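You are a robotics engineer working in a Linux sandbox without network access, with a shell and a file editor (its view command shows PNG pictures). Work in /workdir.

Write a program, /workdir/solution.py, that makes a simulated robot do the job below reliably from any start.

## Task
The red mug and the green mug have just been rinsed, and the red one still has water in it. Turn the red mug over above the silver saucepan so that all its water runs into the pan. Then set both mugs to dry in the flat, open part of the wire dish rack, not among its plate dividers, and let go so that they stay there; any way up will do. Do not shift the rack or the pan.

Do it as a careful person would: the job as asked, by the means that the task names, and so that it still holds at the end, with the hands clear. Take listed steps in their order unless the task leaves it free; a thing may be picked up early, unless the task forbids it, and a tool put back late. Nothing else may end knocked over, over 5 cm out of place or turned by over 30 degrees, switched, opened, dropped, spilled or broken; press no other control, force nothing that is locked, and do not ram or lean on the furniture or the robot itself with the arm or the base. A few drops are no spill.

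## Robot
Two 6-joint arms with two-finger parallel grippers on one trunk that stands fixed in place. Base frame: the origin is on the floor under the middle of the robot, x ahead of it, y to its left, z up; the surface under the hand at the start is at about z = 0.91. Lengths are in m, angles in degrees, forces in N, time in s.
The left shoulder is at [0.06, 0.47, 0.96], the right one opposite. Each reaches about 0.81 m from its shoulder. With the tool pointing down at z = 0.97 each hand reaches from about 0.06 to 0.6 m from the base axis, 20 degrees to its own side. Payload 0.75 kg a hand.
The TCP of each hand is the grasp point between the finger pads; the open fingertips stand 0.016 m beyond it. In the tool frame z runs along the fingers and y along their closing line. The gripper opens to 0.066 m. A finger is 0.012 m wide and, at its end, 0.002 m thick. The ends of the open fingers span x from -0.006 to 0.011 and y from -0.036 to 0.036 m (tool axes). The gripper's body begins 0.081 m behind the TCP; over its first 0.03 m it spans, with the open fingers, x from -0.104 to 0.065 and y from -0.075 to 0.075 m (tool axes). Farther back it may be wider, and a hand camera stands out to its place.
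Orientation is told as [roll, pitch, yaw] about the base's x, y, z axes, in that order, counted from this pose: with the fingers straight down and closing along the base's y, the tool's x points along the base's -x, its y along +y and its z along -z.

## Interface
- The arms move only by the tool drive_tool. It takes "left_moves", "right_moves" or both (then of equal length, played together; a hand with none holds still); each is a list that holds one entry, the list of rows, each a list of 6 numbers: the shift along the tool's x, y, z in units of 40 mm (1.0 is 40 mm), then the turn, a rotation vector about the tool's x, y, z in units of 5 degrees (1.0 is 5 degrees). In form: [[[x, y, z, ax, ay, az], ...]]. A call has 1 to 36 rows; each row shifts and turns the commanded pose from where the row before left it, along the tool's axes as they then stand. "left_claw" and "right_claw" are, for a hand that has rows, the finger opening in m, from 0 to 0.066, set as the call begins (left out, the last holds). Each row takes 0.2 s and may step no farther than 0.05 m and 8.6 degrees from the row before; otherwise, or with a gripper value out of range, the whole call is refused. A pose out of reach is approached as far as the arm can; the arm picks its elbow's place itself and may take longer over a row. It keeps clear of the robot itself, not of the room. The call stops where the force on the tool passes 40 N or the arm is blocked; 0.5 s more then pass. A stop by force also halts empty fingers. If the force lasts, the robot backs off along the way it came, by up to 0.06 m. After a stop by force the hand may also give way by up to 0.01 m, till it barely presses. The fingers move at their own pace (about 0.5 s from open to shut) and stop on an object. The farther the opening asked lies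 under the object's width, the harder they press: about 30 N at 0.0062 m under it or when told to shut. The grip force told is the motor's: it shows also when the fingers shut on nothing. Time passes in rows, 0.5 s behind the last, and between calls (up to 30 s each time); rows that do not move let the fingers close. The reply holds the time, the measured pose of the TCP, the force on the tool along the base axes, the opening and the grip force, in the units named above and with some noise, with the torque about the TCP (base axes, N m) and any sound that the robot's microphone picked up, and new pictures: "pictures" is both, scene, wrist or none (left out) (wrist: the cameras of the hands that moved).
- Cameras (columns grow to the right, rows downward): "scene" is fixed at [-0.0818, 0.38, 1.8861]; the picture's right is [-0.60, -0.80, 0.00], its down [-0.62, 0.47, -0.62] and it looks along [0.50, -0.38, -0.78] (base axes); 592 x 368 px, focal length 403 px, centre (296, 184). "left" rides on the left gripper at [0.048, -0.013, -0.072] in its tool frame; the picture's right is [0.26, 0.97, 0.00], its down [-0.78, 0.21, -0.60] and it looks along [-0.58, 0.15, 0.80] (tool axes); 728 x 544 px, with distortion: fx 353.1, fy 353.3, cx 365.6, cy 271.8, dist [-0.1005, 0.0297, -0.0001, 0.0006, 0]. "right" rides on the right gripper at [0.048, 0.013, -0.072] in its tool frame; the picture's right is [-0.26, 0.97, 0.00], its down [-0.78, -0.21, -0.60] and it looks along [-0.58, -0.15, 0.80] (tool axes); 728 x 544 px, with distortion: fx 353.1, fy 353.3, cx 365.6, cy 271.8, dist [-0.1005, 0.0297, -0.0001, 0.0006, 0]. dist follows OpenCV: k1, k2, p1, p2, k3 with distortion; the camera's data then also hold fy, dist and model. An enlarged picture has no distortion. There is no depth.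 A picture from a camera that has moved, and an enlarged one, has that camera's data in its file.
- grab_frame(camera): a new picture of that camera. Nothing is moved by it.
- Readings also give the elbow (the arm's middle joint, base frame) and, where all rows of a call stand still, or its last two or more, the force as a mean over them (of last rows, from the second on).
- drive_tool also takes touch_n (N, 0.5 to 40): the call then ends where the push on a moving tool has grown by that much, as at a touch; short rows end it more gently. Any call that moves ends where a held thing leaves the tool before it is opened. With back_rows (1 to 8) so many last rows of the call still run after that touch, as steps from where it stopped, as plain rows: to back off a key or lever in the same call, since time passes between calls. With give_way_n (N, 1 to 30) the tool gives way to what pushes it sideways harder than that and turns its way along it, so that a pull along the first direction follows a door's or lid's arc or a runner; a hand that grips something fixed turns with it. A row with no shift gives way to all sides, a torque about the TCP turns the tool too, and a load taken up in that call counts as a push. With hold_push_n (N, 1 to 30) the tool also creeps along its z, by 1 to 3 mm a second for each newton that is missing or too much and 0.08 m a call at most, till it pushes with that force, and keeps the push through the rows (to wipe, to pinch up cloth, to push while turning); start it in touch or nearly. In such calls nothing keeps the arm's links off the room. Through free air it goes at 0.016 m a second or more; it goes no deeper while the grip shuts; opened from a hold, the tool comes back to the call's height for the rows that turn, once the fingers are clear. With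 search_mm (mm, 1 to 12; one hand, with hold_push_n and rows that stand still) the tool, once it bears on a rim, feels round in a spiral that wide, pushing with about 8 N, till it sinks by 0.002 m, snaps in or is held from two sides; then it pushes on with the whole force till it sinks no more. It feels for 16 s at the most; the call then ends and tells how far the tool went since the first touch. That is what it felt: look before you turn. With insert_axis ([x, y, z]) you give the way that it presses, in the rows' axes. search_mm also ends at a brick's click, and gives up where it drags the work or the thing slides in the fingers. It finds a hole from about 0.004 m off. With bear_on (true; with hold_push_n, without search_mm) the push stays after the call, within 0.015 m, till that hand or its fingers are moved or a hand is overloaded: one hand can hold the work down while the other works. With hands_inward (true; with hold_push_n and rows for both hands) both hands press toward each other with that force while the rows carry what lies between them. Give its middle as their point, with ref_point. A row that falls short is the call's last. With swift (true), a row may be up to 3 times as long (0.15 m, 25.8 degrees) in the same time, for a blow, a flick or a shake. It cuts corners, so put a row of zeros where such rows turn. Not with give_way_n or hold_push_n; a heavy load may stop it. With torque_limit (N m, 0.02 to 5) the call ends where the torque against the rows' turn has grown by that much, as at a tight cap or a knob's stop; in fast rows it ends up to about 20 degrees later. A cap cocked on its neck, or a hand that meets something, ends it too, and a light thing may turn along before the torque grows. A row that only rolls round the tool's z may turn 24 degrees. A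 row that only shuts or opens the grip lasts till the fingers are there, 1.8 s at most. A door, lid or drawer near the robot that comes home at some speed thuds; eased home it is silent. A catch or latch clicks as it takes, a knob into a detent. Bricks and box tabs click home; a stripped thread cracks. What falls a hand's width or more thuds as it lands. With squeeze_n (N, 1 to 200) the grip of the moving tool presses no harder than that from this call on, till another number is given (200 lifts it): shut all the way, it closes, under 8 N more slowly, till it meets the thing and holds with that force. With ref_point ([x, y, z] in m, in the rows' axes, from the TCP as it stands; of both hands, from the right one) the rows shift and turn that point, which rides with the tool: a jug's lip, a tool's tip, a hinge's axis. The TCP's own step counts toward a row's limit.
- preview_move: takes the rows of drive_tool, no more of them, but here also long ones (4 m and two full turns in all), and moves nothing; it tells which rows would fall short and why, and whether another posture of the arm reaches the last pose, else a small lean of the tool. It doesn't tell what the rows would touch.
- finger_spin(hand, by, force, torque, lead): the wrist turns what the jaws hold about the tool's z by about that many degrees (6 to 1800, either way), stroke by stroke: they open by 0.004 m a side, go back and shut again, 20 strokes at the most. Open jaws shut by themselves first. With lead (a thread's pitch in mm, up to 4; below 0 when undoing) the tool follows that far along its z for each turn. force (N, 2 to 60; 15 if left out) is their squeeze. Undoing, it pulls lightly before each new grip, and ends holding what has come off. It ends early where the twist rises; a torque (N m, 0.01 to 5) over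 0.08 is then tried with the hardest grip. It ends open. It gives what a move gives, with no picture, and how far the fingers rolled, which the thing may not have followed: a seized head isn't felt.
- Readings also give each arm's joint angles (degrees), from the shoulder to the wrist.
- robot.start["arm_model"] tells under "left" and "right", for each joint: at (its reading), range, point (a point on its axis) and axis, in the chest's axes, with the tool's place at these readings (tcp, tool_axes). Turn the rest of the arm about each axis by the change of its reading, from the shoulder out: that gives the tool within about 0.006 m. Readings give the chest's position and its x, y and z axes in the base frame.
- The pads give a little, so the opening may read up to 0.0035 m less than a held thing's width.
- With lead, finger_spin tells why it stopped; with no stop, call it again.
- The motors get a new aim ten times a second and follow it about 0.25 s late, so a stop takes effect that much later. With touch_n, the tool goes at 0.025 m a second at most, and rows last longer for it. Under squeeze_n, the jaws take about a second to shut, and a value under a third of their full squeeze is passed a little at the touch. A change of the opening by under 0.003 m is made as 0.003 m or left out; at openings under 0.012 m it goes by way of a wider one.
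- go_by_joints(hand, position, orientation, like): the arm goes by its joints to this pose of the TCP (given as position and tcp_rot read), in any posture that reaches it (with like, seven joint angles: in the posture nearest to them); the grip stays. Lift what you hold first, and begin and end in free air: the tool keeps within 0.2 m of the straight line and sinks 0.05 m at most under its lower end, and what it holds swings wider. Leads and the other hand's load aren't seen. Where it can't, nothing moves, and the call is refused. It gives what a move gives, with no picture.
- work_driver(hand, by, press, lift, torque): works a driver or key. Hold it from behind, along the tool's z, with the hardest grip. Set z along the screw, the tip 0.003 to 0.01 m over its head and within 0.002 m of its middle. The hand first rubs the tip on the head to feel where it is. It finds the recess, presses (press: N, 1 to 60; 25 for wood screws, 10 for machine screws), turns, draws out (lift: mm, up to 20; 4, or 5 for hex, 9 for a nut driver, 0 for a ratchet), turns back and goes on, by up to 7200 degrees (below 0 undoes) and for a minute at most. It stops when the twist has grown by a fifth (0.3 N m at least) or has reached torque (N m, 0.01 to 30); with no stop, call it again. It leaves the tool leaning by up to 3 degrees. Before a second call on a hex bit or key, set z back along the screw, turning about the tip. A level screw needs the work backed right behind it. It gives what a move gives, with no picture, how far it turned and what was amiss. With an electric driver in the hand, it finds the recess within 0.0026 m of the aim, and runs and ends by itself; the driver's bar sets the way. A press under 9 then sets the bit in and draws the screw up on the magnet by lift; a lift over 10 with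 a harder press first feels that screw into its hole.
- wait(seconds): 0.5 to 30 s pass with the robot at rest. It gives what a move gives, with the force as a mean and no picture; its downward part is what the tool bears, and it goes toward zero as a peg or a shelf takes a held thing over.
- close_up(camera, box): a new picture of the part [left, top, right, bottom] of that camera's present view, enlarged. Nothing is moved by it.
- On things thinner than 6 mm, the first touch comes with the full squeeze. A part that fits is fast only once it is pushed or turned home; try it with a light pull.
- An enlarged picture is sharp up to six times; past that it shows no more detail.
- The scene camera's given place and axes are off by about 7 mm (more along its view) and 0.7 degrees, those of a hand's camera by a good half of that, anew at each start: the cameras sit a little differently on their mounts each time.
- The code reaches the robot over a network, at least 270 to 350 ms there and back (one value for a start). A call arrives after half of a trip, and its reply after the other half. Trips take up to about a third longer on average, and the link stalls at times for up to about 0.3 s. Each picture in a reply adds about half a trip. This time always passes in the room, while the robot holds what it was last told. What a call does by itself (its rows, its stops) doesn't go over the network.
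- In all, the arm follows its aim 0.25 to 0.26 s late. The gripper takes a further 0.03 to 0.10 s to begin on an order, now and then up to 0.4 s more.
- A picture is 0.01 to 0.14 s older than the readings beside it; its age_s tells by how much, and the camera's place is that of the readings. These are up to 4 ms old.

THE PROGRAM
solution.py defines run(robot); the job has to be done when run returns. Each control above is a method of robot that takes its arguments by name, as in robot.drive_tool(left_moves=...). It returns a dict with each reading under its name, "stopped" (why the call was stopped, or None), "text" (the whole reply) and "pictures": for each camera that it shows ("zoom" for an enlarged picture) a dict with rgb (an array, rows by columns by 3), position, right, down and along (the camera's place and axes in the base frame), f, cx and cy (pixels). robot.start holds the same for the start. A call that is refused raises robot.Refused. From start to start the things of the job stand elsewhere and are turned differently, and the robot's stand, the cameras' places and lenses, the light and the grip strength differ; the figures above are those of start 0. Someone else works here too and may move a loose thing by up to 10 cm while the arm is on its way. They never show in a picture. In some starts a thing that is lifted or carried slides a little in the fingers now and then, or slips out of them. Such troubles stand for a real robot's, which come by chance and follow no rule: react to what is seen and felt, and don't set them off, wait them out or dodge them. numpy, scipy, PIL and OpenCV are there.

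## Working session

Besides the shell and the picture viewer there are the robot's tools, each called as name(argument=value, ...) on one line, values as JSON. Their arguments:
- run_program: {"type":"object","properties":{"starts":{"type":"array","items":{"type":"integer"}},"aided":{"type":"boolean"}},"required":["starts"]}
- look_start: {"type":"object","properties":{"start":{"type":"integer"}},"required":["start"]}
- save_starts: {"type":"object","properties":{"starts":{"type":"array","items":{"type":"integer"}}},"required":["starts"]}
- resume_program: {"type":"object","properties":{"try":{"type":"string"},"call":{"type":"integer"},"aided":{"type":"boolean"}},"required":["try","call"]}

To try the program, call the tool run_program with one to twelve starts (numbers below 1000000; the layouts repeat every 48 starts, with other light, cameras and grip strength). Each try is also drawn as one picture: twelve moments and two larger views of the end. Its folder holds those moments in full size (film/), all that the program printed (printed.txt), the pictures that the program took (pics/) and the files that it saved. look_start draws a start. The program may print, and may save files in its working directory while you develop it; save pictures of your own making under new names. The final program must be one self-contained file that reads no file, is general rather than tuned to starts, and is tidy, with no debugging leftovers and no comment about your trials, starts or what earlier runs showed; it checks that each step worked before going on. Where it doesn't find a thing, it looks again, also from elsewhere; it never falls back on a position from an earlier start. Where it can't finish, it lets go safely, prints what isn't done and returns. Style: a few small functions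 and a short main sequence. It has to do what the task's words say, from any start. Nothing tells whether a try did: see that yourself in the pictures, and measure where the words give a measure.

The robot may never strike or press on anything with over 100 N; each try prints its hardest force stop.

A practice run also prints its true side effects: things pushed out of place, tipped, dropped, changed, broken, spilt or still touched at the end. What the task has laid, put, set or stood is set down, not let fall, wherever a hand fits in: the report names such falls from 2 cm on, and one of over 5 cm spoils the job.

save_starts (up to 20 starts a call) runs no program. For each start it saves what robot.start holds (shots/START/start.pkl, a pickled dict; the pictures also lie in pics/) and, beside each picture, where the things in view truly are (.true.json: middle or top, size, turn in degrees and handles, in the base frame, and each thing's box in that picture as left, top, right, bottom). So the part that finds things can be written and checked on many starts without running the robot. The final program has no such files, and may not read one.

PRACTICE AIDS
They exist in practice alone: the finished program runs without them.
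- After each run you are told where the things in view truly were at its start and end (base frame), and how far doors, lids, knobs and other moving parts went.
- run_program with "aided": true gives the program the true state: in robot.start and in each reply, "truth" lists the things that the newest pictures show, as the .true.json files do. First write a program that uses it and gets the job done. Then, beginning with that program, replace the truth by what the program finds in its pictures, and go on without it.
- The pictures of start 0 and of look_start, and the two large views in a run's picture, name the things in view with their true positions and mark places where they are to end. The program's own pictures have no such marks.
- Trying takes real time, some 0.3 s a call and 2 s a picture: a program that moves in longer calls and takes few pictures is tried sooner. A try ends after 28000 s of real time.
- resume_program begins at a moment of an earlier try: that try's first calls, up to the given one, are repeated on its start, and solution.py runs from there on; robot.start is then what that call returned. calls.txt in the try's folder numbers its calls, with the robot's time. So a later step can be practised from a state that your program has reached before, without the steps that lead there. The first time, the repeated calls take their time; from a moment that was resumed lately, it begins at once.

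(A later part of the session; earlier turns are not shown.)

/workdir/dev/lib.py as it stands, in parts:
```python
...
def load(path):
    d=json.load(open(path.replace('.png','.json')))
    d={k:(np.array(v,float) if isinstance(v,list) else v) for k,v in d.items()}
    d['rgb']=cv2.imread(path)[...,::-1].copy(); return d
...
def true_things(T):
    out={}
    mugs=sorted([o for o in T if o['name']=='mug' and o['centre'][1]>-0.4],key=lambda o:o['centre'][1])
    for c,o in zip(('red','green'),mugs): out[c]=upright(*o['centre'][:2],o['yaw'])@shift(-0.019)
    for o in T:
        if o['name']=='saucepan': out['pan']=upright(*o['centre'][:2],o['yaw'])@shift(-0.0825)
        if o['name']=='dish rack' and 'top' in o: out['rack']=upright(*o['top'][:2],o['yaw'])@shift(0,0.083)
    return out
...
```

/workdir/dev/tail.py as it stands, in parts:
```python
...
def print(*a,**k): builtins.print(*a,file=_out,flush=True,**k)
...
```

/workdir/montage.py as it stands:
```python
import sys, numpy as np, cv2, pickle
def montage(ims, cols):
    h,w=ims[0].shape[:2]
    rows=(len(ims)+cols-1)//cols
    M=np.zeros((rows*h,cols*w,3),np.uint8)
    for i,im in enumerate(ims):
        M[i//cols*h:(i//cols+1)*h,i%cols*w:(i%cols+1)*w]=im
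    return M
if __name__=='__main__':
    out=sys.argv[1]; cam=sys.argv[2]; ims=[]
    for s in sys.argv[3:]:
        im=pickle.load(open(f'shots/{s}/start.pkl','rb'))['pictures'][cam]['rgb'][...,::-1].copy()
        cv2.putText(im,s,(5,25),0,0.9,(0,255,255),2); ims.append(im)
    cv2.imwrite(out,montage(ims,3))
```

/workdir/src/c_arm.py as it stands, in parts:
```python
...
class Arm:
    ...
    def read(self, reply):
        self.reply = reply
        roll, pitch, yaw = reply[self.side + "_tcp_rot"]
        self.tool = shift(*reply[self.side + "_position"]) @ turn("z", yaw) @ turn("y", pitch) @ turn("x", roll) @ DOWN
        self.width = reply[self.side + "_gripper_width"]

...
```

```bash
cd /workdir && cat src/e_job.py dev/tail.py dev/lib.py dev/t_coarse.py
```

```text
# ---------------------------------------------------------------- handling the mugs

OPEN, RELEASED = 0.042, 0.03


class Unfinished(Exception):
    pass


def without(places, name):
    return {other: pose for other, pose in places.items() if other != name}


def holds(arm):
    return arm.width > 0.0015


def inspect_mug(arm, colour, places):
    arm.swing(plan_look(arm, apply(places[colour], [0, 0, 0.06])[0], 0.27), claw=OPEN)
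    view = arm.look()
    pose, score = search_mug(view, colour, np.r_[places[colour][:2, 3], COUNTER], 0.14)
    pose, matched, total = fit_mug(view, colour, pose, [0.02, 0.02, 0.02, 3, 3, 0.01])
    pose, evidence = aim_handle(view, colour, onto_plane(view, pose, MUG_H, COUNTER))
    print("inspect", colour, "%.2f" % score, matched, total, pose[:2, 3], heading(pose).round(), "%.2f" % evidence)
    return pose


def reach_into(arm, colour, mug, grasp, back):
    """Bring the open fingers astride the rim, steering by the hand's camera. Returns the mug's pose."""
    arm.swing(way_up(arm, mug, back)[-1] @ grasp, claw=OPEN)
    for stage, slack in enumerate(([0.02, 0.02, 0.02, 3, 3, 0.01], [0.008, 0.008, 0.008, 2, 2, 0.01])):
        arm.follow([way_in(mug, grasp)[stage]])
        arm.settle(0.005)
        view = arm.look()
        if stage == 0:
            mug = search_mug(view, colour, mug[:3, 3], 0.04)[0] @ turn("z", heading(mug))
        old = mug
        mug, matched, total = fit_mug(view, colour, mug, slack)
        print("  stage", stage, matched, total, rel(old, mug), mug[:3, 3], "%.1f" % tilt(mug))
    arm.follow(way_in(mug, grasp)[2:], metres=0.012)
    arm.settle()
    print("  at", d6(arm.goal, arm.tool))
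    return mug


def in_hand(arm, colour, grasp, tag):
    view = arm.look()
    mug, matched, total = fit_mug(view, colour, arm.tool @ inv(grasp), [0.006, 0.006, 0.006, 6, 6, 0.01])
    print("  hand", tag, matched, total, rel(arm.tool @ inv(grasp), mug), "w", arm.width, "lag", d6(arm.goal, arm.tool), arm.bias.round(1), TRUTH(mug))
    return inv(mug) @ arm.tool


def pick_up(arm, colour, places, purpose):
    places[colour] = inspect_mug(arm, colour, places)
    plan = plan_grasp(arm, places[colour], distance_field(without(places, colour)), purpose)
    print("plan", DEBUG["least"].round(1), DEBUG["best"].round(2))
    if plan is None:
        return None
    grasp, back = plan
    mug = reach_into(arm, colour, places[colour], grasp, back)
    in_hand(arm, colour, grasp, "open")
    arm.follow([arm.goal] * 4, claw=0.0)
    in_hand(arm, colour, grasp, "shut")
    arm.follow(way_up(arm, mug, back)[1:] @ grasp, metres=0.015)
    arm.settle(0.005)
    in_hand(arm, colour, grasp, "up")
    return grasp


def carry(arm, mug, grasp):
    return arm.swing(mug @ grasp, level=grasp[2, :3])


def put_down(arm, colour, grasp, places, putting):
    plan = plan_use(grasp, distance_field(without(places, colour)), putting)
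    print("put", DEBUG["least"].round(1), DEBUG["best"].round(2))
    if plan is None:
        return False
    path = putting.path(grasp, *plan)
    carry(arm, path[-1], grasp)
    arm.settle(0.005)
    in_hand(arm, colour, grasp, "hover")
    arm.follow(path[-2:0:-1] @ grasp, metres=0.015)
    arm.settle(0.004)
    sag = arm.bias
    for depth in np.arange(-0.015, 0.06, 0.006):
        before = arm.tool[2, 3]
        arm.bias = sag * np.clip(1 - (depth + 0.009) / 0.024, 0, 1)
        arm.follow([shift(z=-min(depth, max(0, depth - 0.015))) @ path[0] @ grasp], metres=0.004)
        print("   down %.3f" % depth, ((arm.tool - path[0] @ grasp)[:3, 3] * 1000).round(1), ((arm.tool - arm.aim)[:3, 3] * 1000).round(1), arm.reply[arm.side + "_wrist_force"])
        if before - arm.tool[2, 3] < 0.0015 and arm.tool[2, 3] > arm.aim[2, 3] + 0.004:
            break
    in_hand(arm, colour, grasp, "down")
    arm.follow([arm.goal] * 3, claw=RELEASED)
    in_hand(arm, colour, grasp, "open")
    arm.follow(path[1:] @ grasp, metres=0.02)
    places[colour] = upright(*path[0][:2, 3], heading(path[0]), putting.frame[2, 3])
    print("  placed", places[colour][:3, 3], heading(places[colour]).round())
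    return True


def pour(arm, grasp, places):
    pouring = Pouring(arm, places["pan"])
    plan = plan_use(grasp, None, pouring)
    print("pour", DEBUG["least"].round(1), DEBUG["best"].round(2))
    path = pouring.path(grasp, *plan, steps=59)
    carry(arm, path[0], grasp)
    arm.settle(0.005)
    for first, last in ((1, 22), (22, 28), (28, 42), (42, 59)):
        arm.follow(path[first:last] @ grasp)
        in_hand(arm, "red", grasp, "tilt %.0f" % tilt(path[last - 1]))
    arm.robot.wait(seconds=2)
    arm.follow(path[::-2] @ grasp)
    in_hand(arm, "red", grasp, "back")


def rack_zone(arm, rack):
    flat = rack @ shift(0, RACK_FLAT, RACK_FLOOR)
    toward = np.sign(apply(inv(flat), arm.shoulder)[0, 0])
    return Putting(arm, flat, 0.15, 0.03, lambda x, y: -2 * toward * x)


def run(robot):
    left, right = Arm(robot, "left"), Arm(robot, "right")
    places = PLACES(robot)
    SURVEY(robot, left, right, places)
    grasp = pick_up(right, "red", places, Pouring(right, places["pan"]))
    pour(right, grasp, places)
    todo = ["green"]
    if not put_down(right, "red", grasp, places, rack_zone(right, places["rack"])):
        todo.append("red")
        middle = upright(*(places["red"][:2, 3] + places["green"][:2, 3]) / 2)
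        put_down(right, "red", grasp, places, Putting(right, middle, 0.03, 0.15, lambda x, y: -2 * y))
    right.swing(right.aside)
    for colour in todo:
        grasp = pick_up(left, colour, places, rack_zone(left, places["rack"]))
        put_down(left, colour, grasp, places, rack_zone(left, places["rack"]))
    left.swing(plan_look(left, apply(places["rack"], [0, RACK_FLAT, 0.05])[0], 0.33))
    left.look()
    left.swing(left.aside)
    robot.close_up(camera="scene", box=BOX(places["rack"], 0.25, 0.06))


import pickle,builtins
_out=open('out.txt','w')
def print(*a,**k): builtins.print(*a,file=_out,flush=True,**k)
np.set_printoptions(suppress=True,linewidth=200,precision=3)
def d6(A,B):
    s=untwist(inv(A)@B); return np.r_[s[:3]*1000,np.degrees(s[3:])].round(1)
def rel(A,B):
    a,b=A@shift(z=MUG_H),B@shift(z=MUG_H); D=inv(a)@b
    return np.r_[D[:3,3]*1000,np.degrees(D[:2,2])].round(1)
def true_things(T):
    out={}
    mugs=sorted([o for o in T if o['name']=='mug' and o['centre'][1]>-0.4],key=lambda o:o['centre'][1])
    for c,o in zip(('red','green'),mugs): out[c]=upright(*o['centre'][:2],o['yaw'])@shift(-0.019)
    for o in T:
        if o['name']=='saucepan': out['pan']=upright(*o['centre'][:2],o['yaw'])@shift(-0.0825)
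        if o['name']=='dish rack' and 'top' in o: out['rack']=upright(*o['top'][:2],o['yaw'])@shift(0,0.083)
    return out
LOG=[]
class Proxy:
    def __init__(s,r): s.r=r; s.start=r.start; s.Refused=r.Refused; LOG.append(('start',{},r.start))
    def __getattr__(s,n):
        def call(**k):
            r=getattr(s.r,n)(**k); LOG.append((n,k,r))
            if 'sound' in r['text'] or 'heard' in r['text']: print('SOUND',r['t'],[l for l in r['text'].split('\n') if 'sound' in l or 'heard' in l])
            return r
        return call
def TRUTH(mug):
    T=LOG[-1][2].get('truth') or []
    return [(o['centre'],o['yaw'],o['tilt']) for o in T if o['name']=='mug' and norm(np.array(o['centre'])-apply(mug,[0,0,0.047])[0])<0.07]
def PLACES(robot):
    a=Arm(robot,'left'); 
    return true_things(robot.start['truth'])
def SURVEY(robot,left,right,places):
    left.swing(left.aside); right.swing(right.aside)
    r=robot.grab_frame(camera='scene'); places.update(true_things(r['truth']))
    for n,h in (('red',0.08),('green',0.08),('pan',0.16),('rack',0.25)): robot.close_up(camera='scene',box=BOX(places[n],h,0.06))
    for arm in (left,right):
        arm.swing(plan_look(arm,apply(places['rack'],[0,RACK_FLAT/2,0.05])[0],0.36),claw=0.066); arm.look()
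        if arm is left: arm.swing(arm.aside)
    right.swing(plan_look(right,apply(places['pan'],[0,0,0.1])[0],0.28)); right.look()
def BOX(T,half,z):
    v=View(LOG[0][2]['pictures']['scene']); c=T[:3,3]+[0,0,z]; u=v.project(c); h=half*v.scale(c)
    return [int(max(0,u[0]-h)),int(max(0,u[1]-h)),int(min(592,u[0]+h)),int(min(368,u[1]+h))]
_run=run
def run(robot):
    try: globals().get('experiment',_run)(Proxy(robot))
    finally: pickle.dump(LOG,open('log.pkl','wb'))
import glob,sys,pickle,json,time
sys.path.insert(0,'/workdir')
from montage import montage
for _f in sorted(glob.glob('/workdir/src/*.py')): exec(compile(open(_f).read(),_f,'exec'))
np.set_printoptions(suppress=True,linewidth=200,precision=3)
def load(path):
    d=json.load(open(path.replace('.png','.json')))
    d={k:(np.array(v,float) if isinstance(v,list) else v) for k,v in d.items()}
    d['rgb']=cv2.imread(path)[...,::-1].copy(); return d
def canvas(v,k=1): return cv2.resize(v.rgb[...,::-1].astype(np.uint8),None,fx=k,fy=k,interpolation=cv2.INTER_CUBIC)
def dots(im,v,P,col=(0,255,255),k=1,r=1):
    for u in (v.project(P)+0.5)*k-0.5:
        if (np.abs(u)<5000).all(): cv2.circle(im,tuple((u*16).astype(int)),int(16*r),col,-1,cv2.LINE_AA,4)
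def draw_mug(im,v,T,k=1,col=(0,255,255)):
    dots(im,v,apply(T,mug_outline(apply(inv(T),v.eye)[0])[0]),col,k,0.7); dots(im,v,apply(T,HANDLE),(255,255,0),k,1.5)
def true_things(T):
    out={}
    mugs=sorted([o for o in T if o['name']=='mug' and o['centre'][1]>-0.4],key=lambda o:o['centre'][1])
    for c,o in zip(('red','green'),mugs): out[c]=upright(*o['centre'][:2],o['yaw'])@shift(-0.019)
    for o in T:
        if o['name']=='saucepan': out['pan']=upright(*o['centre'][:2],o['yaw'])@shift(-0.0825)
        if o['name']=='dish rack' and 'top' in o: out['rack']=upright(*o['top'][:2],o['yaw'])@shift(0,0.083)
    return out
def start_truth(s):
    T=[]
    for k in (s,s%48,s%48+48):
        try: T=json.load(open(f'/workdir/shots/{k}/pics/000_scene.true.json'))['things']
        except FileNotFoundError: continue
        t=true_things(T)
        if len(t)==4: return t
    return t
def diff(A,B): return np.round(np.r_[(A[:3,3]-B[:3,3])*1000,wrap(heading(A)-heading(B))]).astype(int)
exec(open('/workdir/dev/lib.py').read())
C=np.array([0.55,0.0,COUNTER])
for s in map(int,sys.argv[1:]):
    v=View(pickle.load(open(f'shots/{s}/start.pkl','rb'))['pictures']['scene']); tr=start_truth(s); o=[]
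    t=time.time()
    for c in('red','green'):
        T,sc=search_mug(v,c,C,0.5); o.append(f'{c} {sc:.2f} {diff(T,tr[c])[:2]}')
    t1=time.time()
    T,sc=search_pan(v,C,0.5); T=aim_pan_handle(v,T); o.append(f'pan {sc:.2f} {diff(T,tr["pan"])[[0,1,3]]}')
    t2=time.time()
    T,sc=search_rack(v,C,0.4,np.arange(0,360,1.5)); o.append(f'rack {sc:.2f} {diff(T,tr.get("rack",T))[[0,1,3]]}')
    print(s,*o,np.round([t1-t,t2-t1,time.time()-t2],1),flush=True)
```

```bash
cd /workdir && ls runs && cat montage.py && cat > dev/l_calls.py <<'EOF'
exec(open('/workdir/dev/lib.py').read())
L=pickle.load(open(sys.argv[1]+'/log.pkl','rb'))
for i,(n,k,r) in enumerate(L):
    kk={a:(len(b[0]) if a.endswith('moves') else b) for a,b in k.items()}
    print(i,n,kk,r.get('t'),list(r.get('pictures',{})),r.get('stopped'))
EOF
python dev/l_calls.py runs/009_start0 | head -30
```

```text
004_start0
005_start11
006_start10
006_start14
006_start17
006_start18
006_start19
006_start2
006_start27
006_start31
006_start4
006_start46
006_start6
006_start9
007_start12
008_start12
009_start0
009_start14
009_start18
009_start2
009_start27
009_start35
009_start4
009_start40
009_start44
009_start45
009_start8
009_start9
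010_start14
011_start14
012_start12
012_start16
012_start26
012_start29
012_start6
import sys, numpy as np, cv2, pickle
def montage(ims, cols):
    h,w=ims[0].shape[:2]
    rows=(len(ims)+cols-1)//cols
    M=np.zeros((rows*h,cols*w,3),np.uint8)
    for i,im in enumerate(ims):
        M[i//cols*h:(i//cols+1)*h,i%cols*w:(i%cols+1)*w]=im
    return M
if __name__=='__main__':
    out=sys.argv[1]; cam=sys.argv[2]; ims=[]
    for s in sys.argv[3:]:
        im=pickle.load(open(f'shots/{s}/start.pkl','rb'))['pictures'][cam]['rgb'][...,::-1].copy()
        cv2.putText(im,s,(5,25),0,0.9,(0,255,255),2); ims.append(im)
    cv2.imwrite(out,montage(ims,3))
0 start {} 0.0 ['scene', 'right', 'left'] None
1 drive_tool {'left_moves': 21} 5.0 [] None
2 drive_tool {'right_moves': 21} 10.2 [] None
3 grab_frame {'camera': 'scene'} None ['scene'] None
4 close_up {'camera': 'scene', 'box': [239, 214, 300, 275]} None ['zoom'] None
5 close_up {'camera': 'scene', 'box': [184, 263, 248, 327]} None ['zoom'] None
6 close_up {'camera': 'scene', 'box': [265, 116, 372, 223]} None ['zoom'] None
7 close_up {'camera': 'scene', 'box': [109, 114, 281, 286]} None ['zoom'] None
8 drive_tool {'left_moves': 30, 'left_claw': 0.066} 19.8 [] None
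9 grab_frame {'camera': 'left'} None ['left'] None
10 drive_tool {'left_moves': 30} 27.3 [] None
11 drive_tool {'right_moves': 36, 'right_claw': 0.066} 35.6 [] None
12 drive_tool {'right_moves': 16, 'right_claw': 0.066} 39.6 [] None
13 grab_frame {'camera': 'right'} None ['right'] None
14 drive_tool {'right_moves': 8} 42.7 [] None
15 grab_frame {'camera': 'right'} None ['right'] None
16 drive_tool {'right_moves': 14, 'right_claw': 0.042} 46.9 [] None
17 grab_frame {'camera': 'right'} None ['right'] None
18 drive_tool {'right_moves': 11, 'right_claw': 0.042} 54.5 [] None
19 drive_tool {'right_moves': 4} 56.2 [] None
20 grab_frame {'camera': 'right'} None ['right'] None
21 drive_tool {'right_moves': 2} 58.1 [] None
22 grab_frame {'camera': 'right'} None ['right'] None
23 drive_tool {'right_moves': 5} 60.6 [] None
24 drive_tool {'right_moves': 2} 61.8 [] None
25 drive_tool {'right_moves': 2} 63.0 [] None
26 drive_tool {'right_moves': 2} 64.3 [] None
27 grab_frame {'camera': 'right'} None ['right'] None
28 drive_tool {'right_moves': 4, 'right_claw': 0.0} 66.8 [] None
29 grab_frame {'camera': 'right'} None ['right'] None
```

View /workdir/start0/pics/000_scene.png

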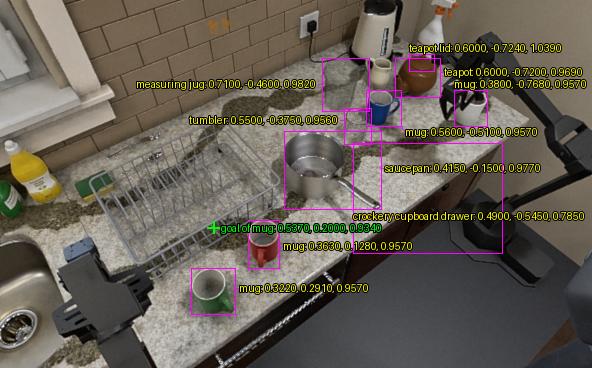

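```bash
cd /workdir && cat > dev/m1.py <<'EOF'
exec(open('/workdir/dev/lib.py').read())
S=[0,2,4,8,9,14,18,27,35,40,44,45]
D={}
A=[];B=[];C=[];E=[]
for s in S:
    L=pickle.load(open(f'runs/009_start{s}/log.pkl','rb'))
    fr=[(i,k,r) for i,(n,k,r) in enumerate(L) if n in('grab_frame','close_up')]
    d=dict(start=L[0][2],truth=true_things(fr[0][2]['truth']),scene=fr[0][2]['pictures']['scene'],zooms=[f[2]['pictures']['zoom'] for f in fr[1:5]],
      lrack=fr[5][2]['pictures']['left'],rrack=fr[6][2]['pictures']['right'],rpan=fr[7][2]['pictures']['right'],rred=fr[8][2]['pictures']['right'],
      lend=fr[-2][2]['pictures'].get('left'),zend=fr[-1][2]['pictures'].get('zoom'),tend=fr[-1][2].get('truth'))
    D[s]=d
    for lst,key,sz in((A,'scene',(592,368)),(B,'lrack',(485,362)),(C,'rrack',(485,362)),(E,'rpan',(485,362))):
        im=cv2.resize(d[key]['rgb'][...,::-1],sz,interpolation=cv2.INTER_AREA).copy(); cv2.putText(im,str(s),(5,25),0,0.9,(0,255,255),2); lst.append(im)
pickle.dump(D,open('dev/survey.pkl','wb'))
cv2.imwrite('v/a.png',montage(A,3));cv2.imwrite('v/b.png',montage(B,4));cv2.imwrite('v/c.png',montage(C,4));cv2.imwrite('v/e.png',montage(E,4))
print([z['rgb'].shape for z in D[0]['zooms']])
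EOF
python dev/m1.py; rm dev/rackfit.pkl
```

```text
[(368, 592, 3), (368, 592, 3), (368, 592, 3), (368, 592, 3)]
```

View /workdir/v/a.png

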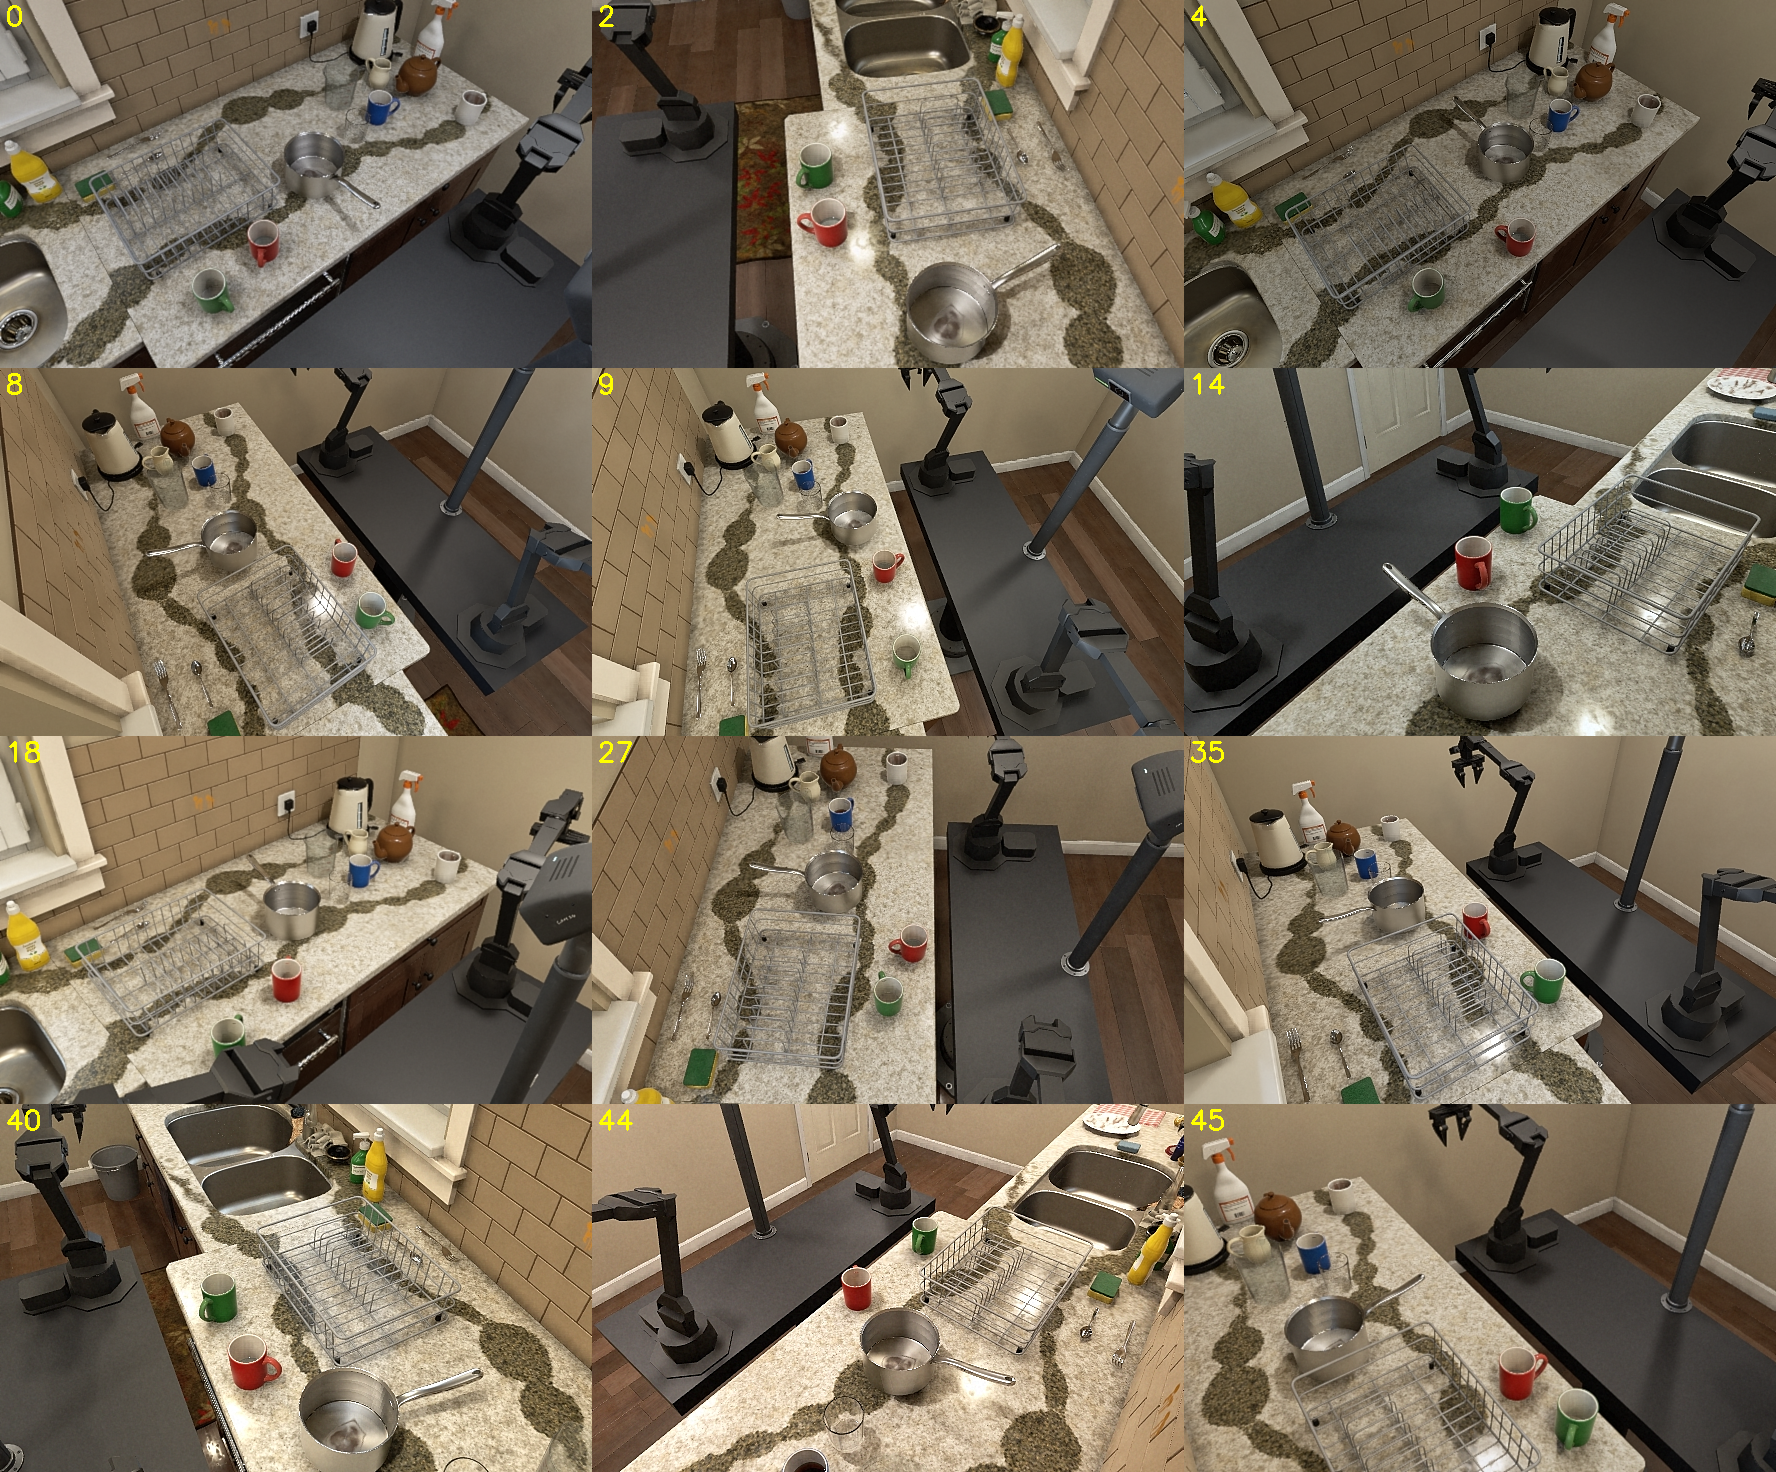

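View /workdir/v/b.png

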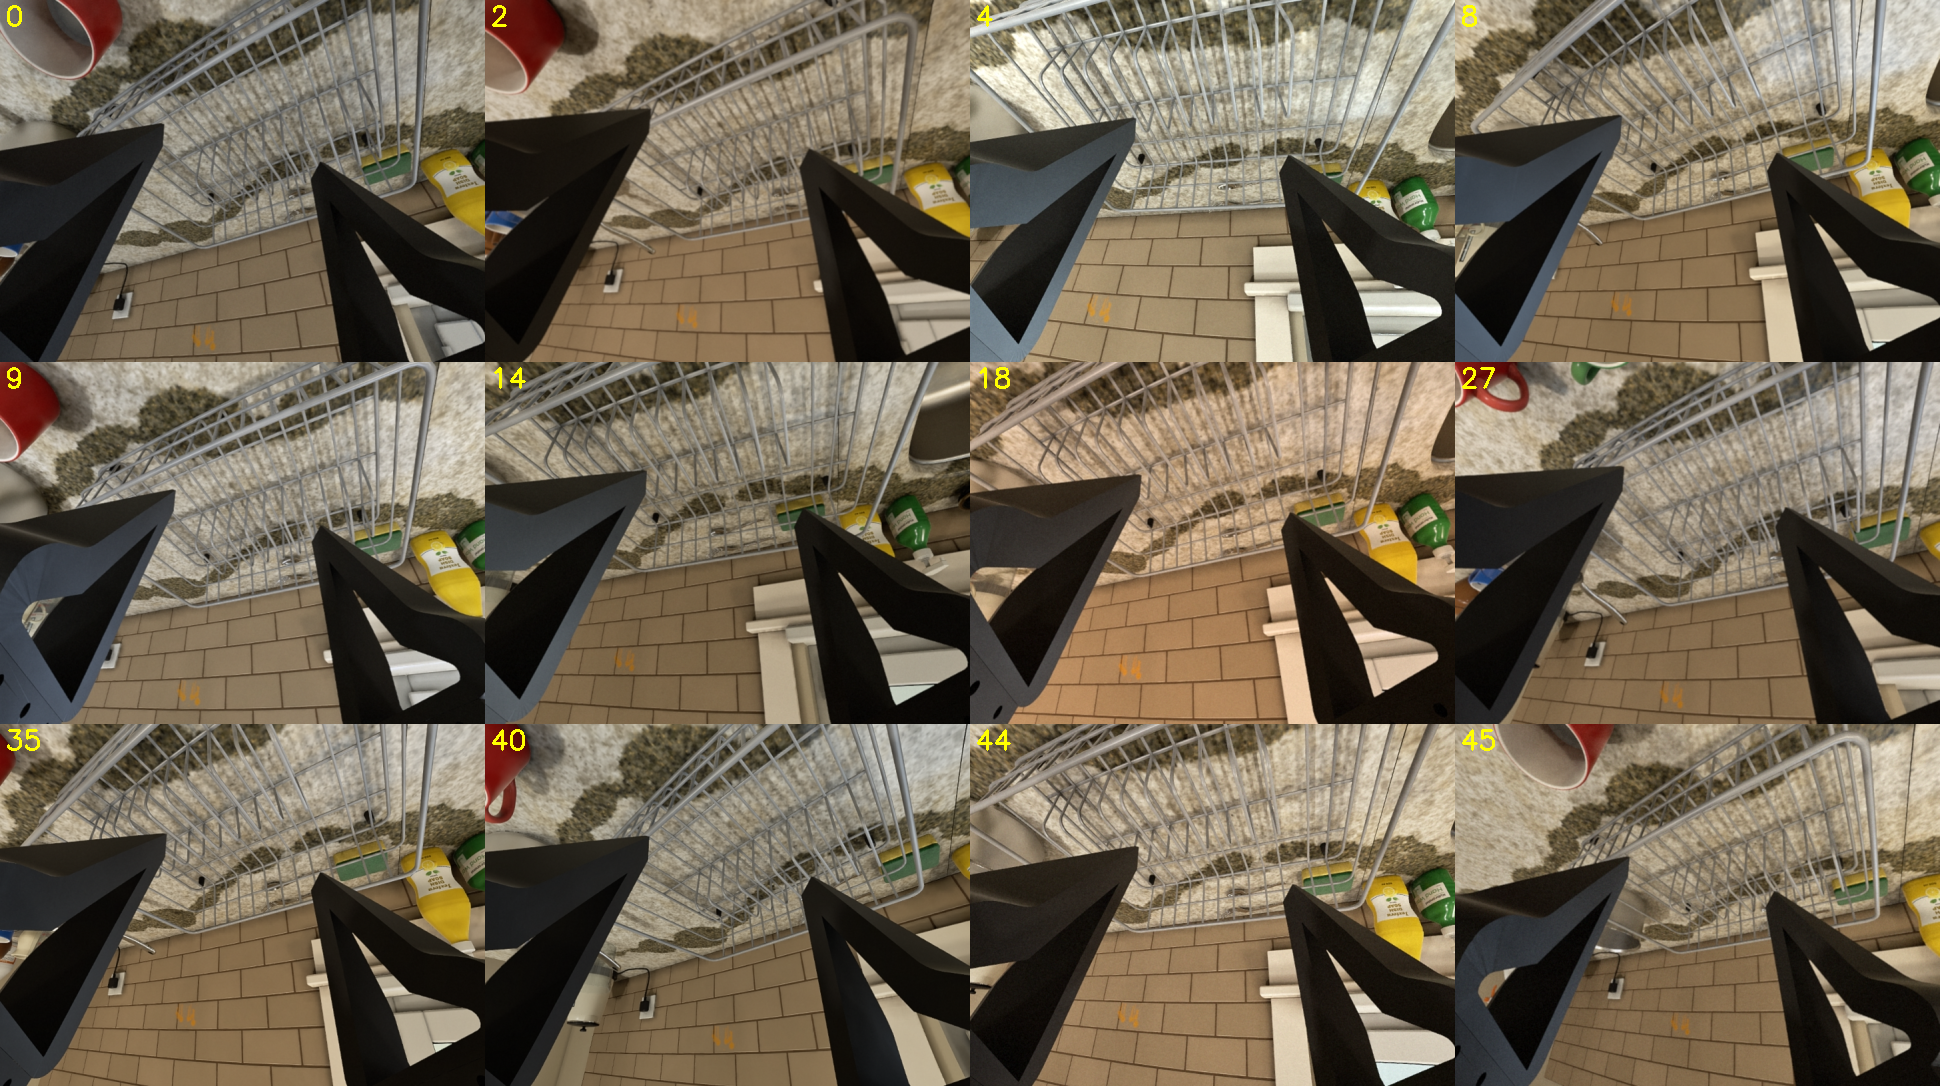

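View /workdir/v/e.png

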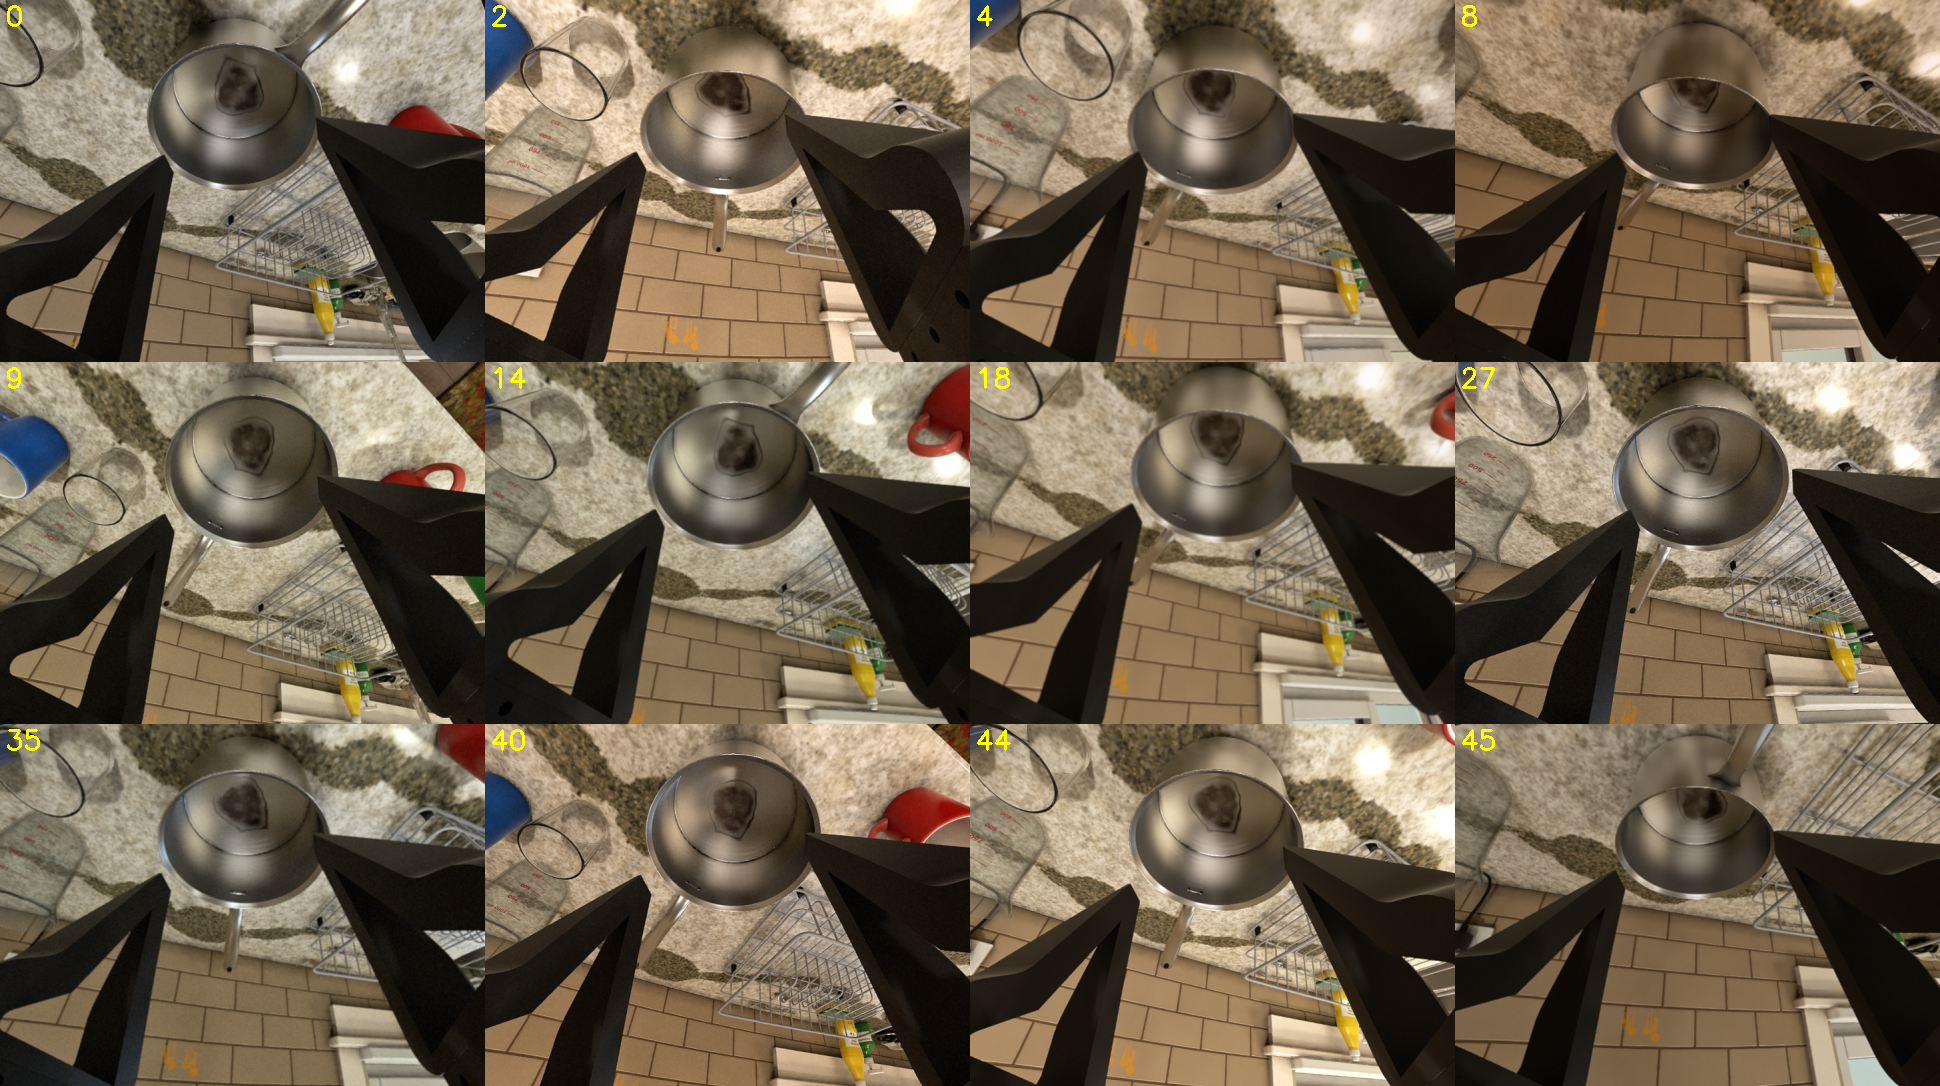

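```bash
cd /workdir && cat runs/009_start0/printed.txt | head -70; python dev/l_calls.py runs/009_start0 | tail -n +30 | grep -n grab | head -40
```

```text
inspect red 0.71 97 214 [0.384 0.116] 138.0 0.18
plan [2.1 2.4 1.4 1.6 0.8 2.6 7.2 1.9 4. ] [-26.62  -0.51  35.     0.12  63.74  43.2   61.38  49.53   0.05]
  stage 0 60 162 [ 5.4 10.3  1.7  0.   1.9] [0.385 0.119 0.912] 1.9
  stage 1 57 146 [3.6 4.6 3.6 0.5 0.2] [0.38  0.118 0.915] 2.2
  at [ 4.7 -1.1  5.8  0.5  0.5 -0.3]
  hand open 34 147 [ 4.  -3.1  3.4  0.8 -3.2] w 0.042 lag [ 4.7 -1.1  5.8  0.5  0.5 -0.3] [-0.1 -0.9 -0.9  0.3 -0.6  0.2] [([0.363, 0.128, 0.957], 138.0, 0)]
  hand shut 38 170 [-3.1  0.7  6.9  0.1  2. ] w 0.0065 lag [ 4.7  1.7  4.2  0.2  0.4 -0.3] [-0.1 -0.9 -0.9  0.3 -0.6  0.2] [([0.365, 0.126, 0.958], 136.0, 1)]
  hand up 28 162 [-2.7  2.1  8.6  1.3  4. ] w 0.0065 lag [ 1.4  1.9  1.7  0.1  0.2 -0.4] [-0.4 -2.6 -2.1  0.6 -0.6 -0. ] [([0.306, 0.023, 1.112], 137.0, 1)]
pour [1.7 2.4 1.4 1.6] [68.1  31.57 66.13 42.97  0.  ]
  hand tilt 52 57 167 [-2.6  1.7  6.5  0.9  2.6] w 0.0065 lag [  6.7  -9.8 -14.4   0.3  -1.6   1.4] [-0.4 -2.6 -2.1  0.6 -0.6 -0. ] [([0.51, -0.213, 1.107], 173.0, 50)]
  hand tilt 68 60 173 [-2.6  0.4  5.5  0.3  1.8] w 0.0065 lag [ 10.7 -11.5 -12.4   0.1  -1.6   2.4] [-0.4 -2.6 -2.1  0.6 -0.6 -0. ] [([0.513, -0.213, 1.098], -173.0, 64)]
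  hand tilt 102 61 171 [-2.8  0.8  6.2 -0.1  2.9] w 0.0063 lag [14.7 -5.7 -2.1 -0.5 -1.2  2.2] [-0.4 -2.6 -2.1  0.6 -0.6 -0. ] [([0.513, -0.205, 1.111], -137.0, 98)]
  hand tilt 145 57 168 [-2.5  0.6  6.6 -0.9  3.2] w 0.0063 lag [-8.   2.9 -0.5 -0.6 -1.5  0. ] [-0.4 -2.6 -2.1  0.6 -0.6 -0. ] [([0.506, -0.177, 1.223], -110.0, 140)]
  hand back 49 173 [-2.2  1.2  5.2  2.3  3.9] w 0.0061 lag [-0.8 -2.4 -0.7  0.4  0.2 -0.2] [-0.4 -2.6 -2.1  0.6 -0.6 -0. ] [([0.5, -0.185, 1.118], 140.0, 4)]
put [ 0.9 -0.4  0.8  2.7] [  0.13   0.01 -18.85   0.01  12.    26.53]
put [7.2 4.5 2.  2.7] [ -0.03  -0.07 -15.72   0.     0.    15.7 ]
  hand hover 38 171 [-2.6  1.5  5.4  2.5  3.4] w 0.0061 lag [ 2.3 -0.1  3.1 -0.   0.2 -0.2] [-0.1 -0.4 -0.5  0.6 -0.7  0.5] [([0.314, 0.134, 1.12], 152.0, 18)]
   down -0.015 [ 1.6 -0.5 14.4] [  1.7  -1.6 -11.2] [-15.5, -32.2, -13.0]
   down -0.009 [1.3 0.5 7.6] [  1.3  -0.7 -12. ] [5.6, 11.8, 5.6]
   down -0.003 [ 2.2  0.8 -1.7] [  2.2  -0.2 -12.7] [7.7, 15.4, 6.4]
   down 0.003 [ 2.3  1.3 -1.8] [ 2.3  0.6 -7.1] [4.2, 7.4, 5.5]
   down 0.009 [ 2.1  1.2 -1.8] [ 2.1  0.9 -4.5] [11.0, 23.3, 13.3]
   down 0.015 [ 2.   1.3 -1.8] [ 2.   1.3 -1.8] [3.8, 7.2, 6.8]
   down 0.021 [ 1.9  1.  -1.8] [1.9 1.  4.2] [11.3, 23.4, 16.7]
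  hand down 36 173 [-2.5  0.3  6.2  1.2  2. ] w 0.0063 lag [-4.  -0.8 -2.3  0.2 -0.6 -0.2] [-0. -0. -0.  0. -0.  0.] [([0.321, 0.145, 0.958], 152.0, 1)]
  hand open 39 175 [-1.5 -2.7  5.3  1.9  0.4] w 0.0302 lag [-3.4 -0.6 -2.4  0.  -0.6 -0.2] [-0. -0. -0.  0. -0.  0.] [([0.321, 0.146, 0.957], 152.0, 0)]
  placed [0.332 0.138 0.91 ] 154.0
inspect green 0.93 160 214 [0.337 0.29 ] -166.0 0.48
plan [2.8 1.8 2.4 2.7 2.9 2.6 6.3 4.6 8.3] [ 0.32  0.27 10.62  0.   -0.1   0.   40.75  0.    0.    5.79]
  stage 0 163 199 [-11.4  -3.9   8.3  -2.2  -2.2] [0.335 0.287 0.918] 3.1
  stage 1 153 194 [-2.1 -0.4  0.4 -0.1 -0.1] [0.337 0.288 0.919] 3.3
  at [ 0.6  0.   0.6  0.2 -0.2 -0.1]
  hand open 104 198 [-2.8 -0.8 -0.4  0.5  0.5] w 0.042 lag [ 0.6  0.   0.6  0.2 -0.2 -0.1] [-0.   0.3  0.7 -0.5 -0.6  0.2] [([0.322, 0.291, 0.957], -169.0, 0)]
  hand shut 94 202 [-1.   2.5  1.8  0.4 -0.3] w 0.0038 lag [ 0.7  0.7  2.4  0.1 -0.  -0.2] [-0.   0.3  0.7 -0.5 -0.6  0.2] [([0.322, 0.287, 0.958], -166.0, 1)]
  hand up 102 203 [-1.5  2.7  1.8  0.4 -0.4] w 0.0038 lag [0.3 0.4 0.8 0.1 0.4 0. ] [-0.1  0.4 -0.5 -0.5  0.2 -0.1] [([0.323, 0.286, 1.106], -165.0, 1)]
put [2.8 1.8 2.3 2.7] [-0.1   0.   40.2   0.    0.    5.25]
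  hand hover 99 203 [-1.8  2.6  1.9  0.3 -0.4] w 0.0038 lag [ 0.2 -0.6  0.6 -0.   0.2 -0.1] [ 0.2  0.4 -0.8 -0.   0.1 -0.5] [([0.534, 0.284, 1.112], -111.0, 6)]
   down -0.015 [ 2.3  0.9 14.4] [-2.1  0.5 -4.2] [-15.9, 5.5, -8.4]
   down -0.009 [ 3.1  0.8 10.7] [-1.4  0.4 -1.9] [1.6, -1.3, 2.8]
   down -0.003 [2.9 1.6 4.2] [-0.6  1.3 -1.5] [8.5, -2.9, 9.8]
   down 0.003 [3.4 3.3 3. ] [1.1 3.1 1.2] [11.9, -2.8, 13.4]
   down 0.009 [3.  4.3 2.4] [1.8 4.2 1.5] [16.7, -3.6, 15.2]
   down 0.015 [2.9 4.3 2.5] [2.9 4.3 2.5] [4.2, 1.3, 7.6]
   down 0.021 [3.1 4.6 2.1] [3.1 4.6 8.1] [15.1, -2.6, 17.9]
  hand down 81 196 [-2.6  2.7  3.3 -2.5 -0.3] w 0.004 lag [-5.9  3.2 -7.1 -0.  -1.2 -0.6] [ 0.  0. -0. -0.  0. -0.] [([0.541, 0.286, 0.982], -111.0, 1)]
  hand open 42 157 [ 5.7 -1.5  4.5  5.7 -4.9] w 0.0298 lag [-1.7  0.7 -2.8 -0.1 -0.5 -0.2] [ 0.  0. -0. -0.  0. -0.] [([0.542, 0.286, 0.981], -111.0, 0)]
  placed [0.542 0.3   0.934] -113.0
inspect red 0.75 106 213 [0.334 0.136] 156.0 0.36
plan [ 1.9  1.8  2.   2.7  2.2  2.6  7.4  2.  10.2] [-38.59   0.58  14.15   0.01   0.05   0.01  19.54   0.     0.    14.94]
  stage 0 83 187 [-14.9  -2.5  10.3  -1.4  -2. ] [0.33  0.135 0.92 ] 2.4
  stage 1 78 179 [-1.5 -0.7 -0.3 -0.3 -0.7] [0.331 0.135 0.92 ] 3.2
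  at [ 0.3  0.4  0.6 -0.2 -0.5 -0.2]
  hand open 65 186 [-2.  -1.5 -0.1 -0.1  0.1] w 0.042 lag [ 0.3  0.4  0.6 -0.2 -0.5 -0.2] [ 0.   0.1  0.5 -0.8 -0.6  0.5] [([0.322, 0.146, 0.957], 151.0, 0)]
  hand shut 63 192 [-0.3  3.2  1.9  0.2  1. ] w 0.005 lag [ 0.8  0.7  1.6 -0.3 -0.3  0.3] [ 0.   0.1  0.5 -0.8 -0.6  0.5] [([0.318, 0.142, 0.958], 156.0, 1)]
  hand up 67 192 [-0.3  3.4  1.2 -0.1  1. ] w 0.005 lag [ 0.1 -0.5  2.2  0.3  0.1  0.4] [ 0.1  0.3 -0.7 -0.8  0.2 -0. ] [([0.313, 0.145, 1.103], 157.0, 1)]
put [2.2 1.7 2.  2.7] [ 0.05  0.01 22.76  0.01  0.   14.89]
  hand hover 68 192 [-0.8  4.9  1.7  0.3  0.8] w 0.005 lag [ 3.3 -2.5  2.1  0.3  1.1  0.8] [ 0.1  0.3 -0.7 -0.8  0.2 -0. ] [([0.522, 0.143, 1.114], -124.0, 13)]
   down -0.015 [-0.2  1.8 11.6] [-1.1  4.  -5.9] [-24.5, 16.0, -13.2]
   down -0.009 [0.9 0.6 6.4] [-0.1  2.9 -5.1] [6.1, -2.8, 4.2]
   down -0.003 [1.4 0.1 2.7] [ 0.5  1.9 -2.2] [19.8, -12.3, 15.6]
   down 0.003 [1.3 0.2 2.6] [0.7 1.4 1.3] [19.6, -11.8, 18.8]
   down 0.009 [1.1 0.4 2.6] [0.8 1.  2. ] [20.7, -12.2, 17.4]
   down 0.015 [1.1 0.4 2.6] [1.1 0.4 2.6] [19.2, -11.8, 16.2]
   down 0.021 [0.9 0.9 2.5] [0.9 0.9 8.5] [-1.3, 0.2, 7.1]
  hand down 58 191 [-1.9  4.3  3.9 -2.4  0.4] w 0.005 lag [-2.8  1.1 -8.1  0.3 -1.2 -0.1] [ 0.  0. -0. -0.  0. -0.] [([0.541, 0.133, 0.982], -122.0, 0)]
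  hand open 64 180 [-1.9  5.   8.8 -2.7 -0.5] w 0.03 lag [-1.4  1.2 -3.2 -0.  -0.5 -0.1] [ 0.  0. -0. -0.  0. -0.] [([0.542, 0.133, 0.981], -122.0, 0)]
  placed [0.548 0.152 0.934] -125.0
................................................................................................................................................................................................................................................................................................................................................................................................................................................................................................................................................................................................................................................................................................................................................................................................................................................................................................................................................................................................................................................................................................................................................................................................................................................
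1:29 grab_frame {'camera': 'right'} None ['right'] None
4:32 grab_frame {'camera': 'right'} None ['right'] None
7:35 grab_frame {'camera': 'right'} None ['right'] None
9:37 grab_frame {'camera': 'right'} None ['right'] None
11:39 grab_frame {'camera': 'right'} None ['right'] None
13:41 grab_frame {'camera': 'right'} None ['right'] None
16:44 grab_frame {'camera': 'right'} None ['right'] None
20:48 grab_frame {'camera': 'right'} None ['right'] None
30:58 grab_frame {'camera': 'right'} None ['right'] None
32:60 grab_frame {'camera': 'right'} None ['right'] None
37:65 grab_frame {'camera': 'left'} None ['left'] None
41:69 grab_frame {'camera': 'left'} None ['left'] None
44:72 grab_frame {'camera': 'left'} None ['left'] None
47:75 grab_frame {'camera': 'left'} None ['left'] None
49:77 grab_frame {'camera': 'left'} None ['left'] None
52:80 grab_frame {'camera': 'left'} None ['left'] None
55:83 grab_frame {'camera': 'left'} None ['left'] None
64:92 grab_frame {'camera': 'left'} None ['left'] None
66:94 grab_frame {'camera': 'left'} None ['left'] None
69:97 grab_frame {'camera': 'left'} None ['left'] None
73:101 grab_frame {'camera': 'left'} None ['left'] None
77:105 grab_frame {'camera': 'left'} None ['left'] None
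80:108 grab_frame {'camera': 'left'} None ['left'] None
82:110 grab_frame {'camera': 'left'} None ['left'] None
85:113 grab_frame {'camera': 'left'} None ['left'] None
87:115 grab_frame {'camera': 'left'} None ['left'] None
96:124 grab_frame {'camera': 'left'} None ['left'] None
98:126 grab_frame {'camera': 'left'} None ['left'] None
101:129 grab_frame {'camera': 'left'} None ['left'] None
```

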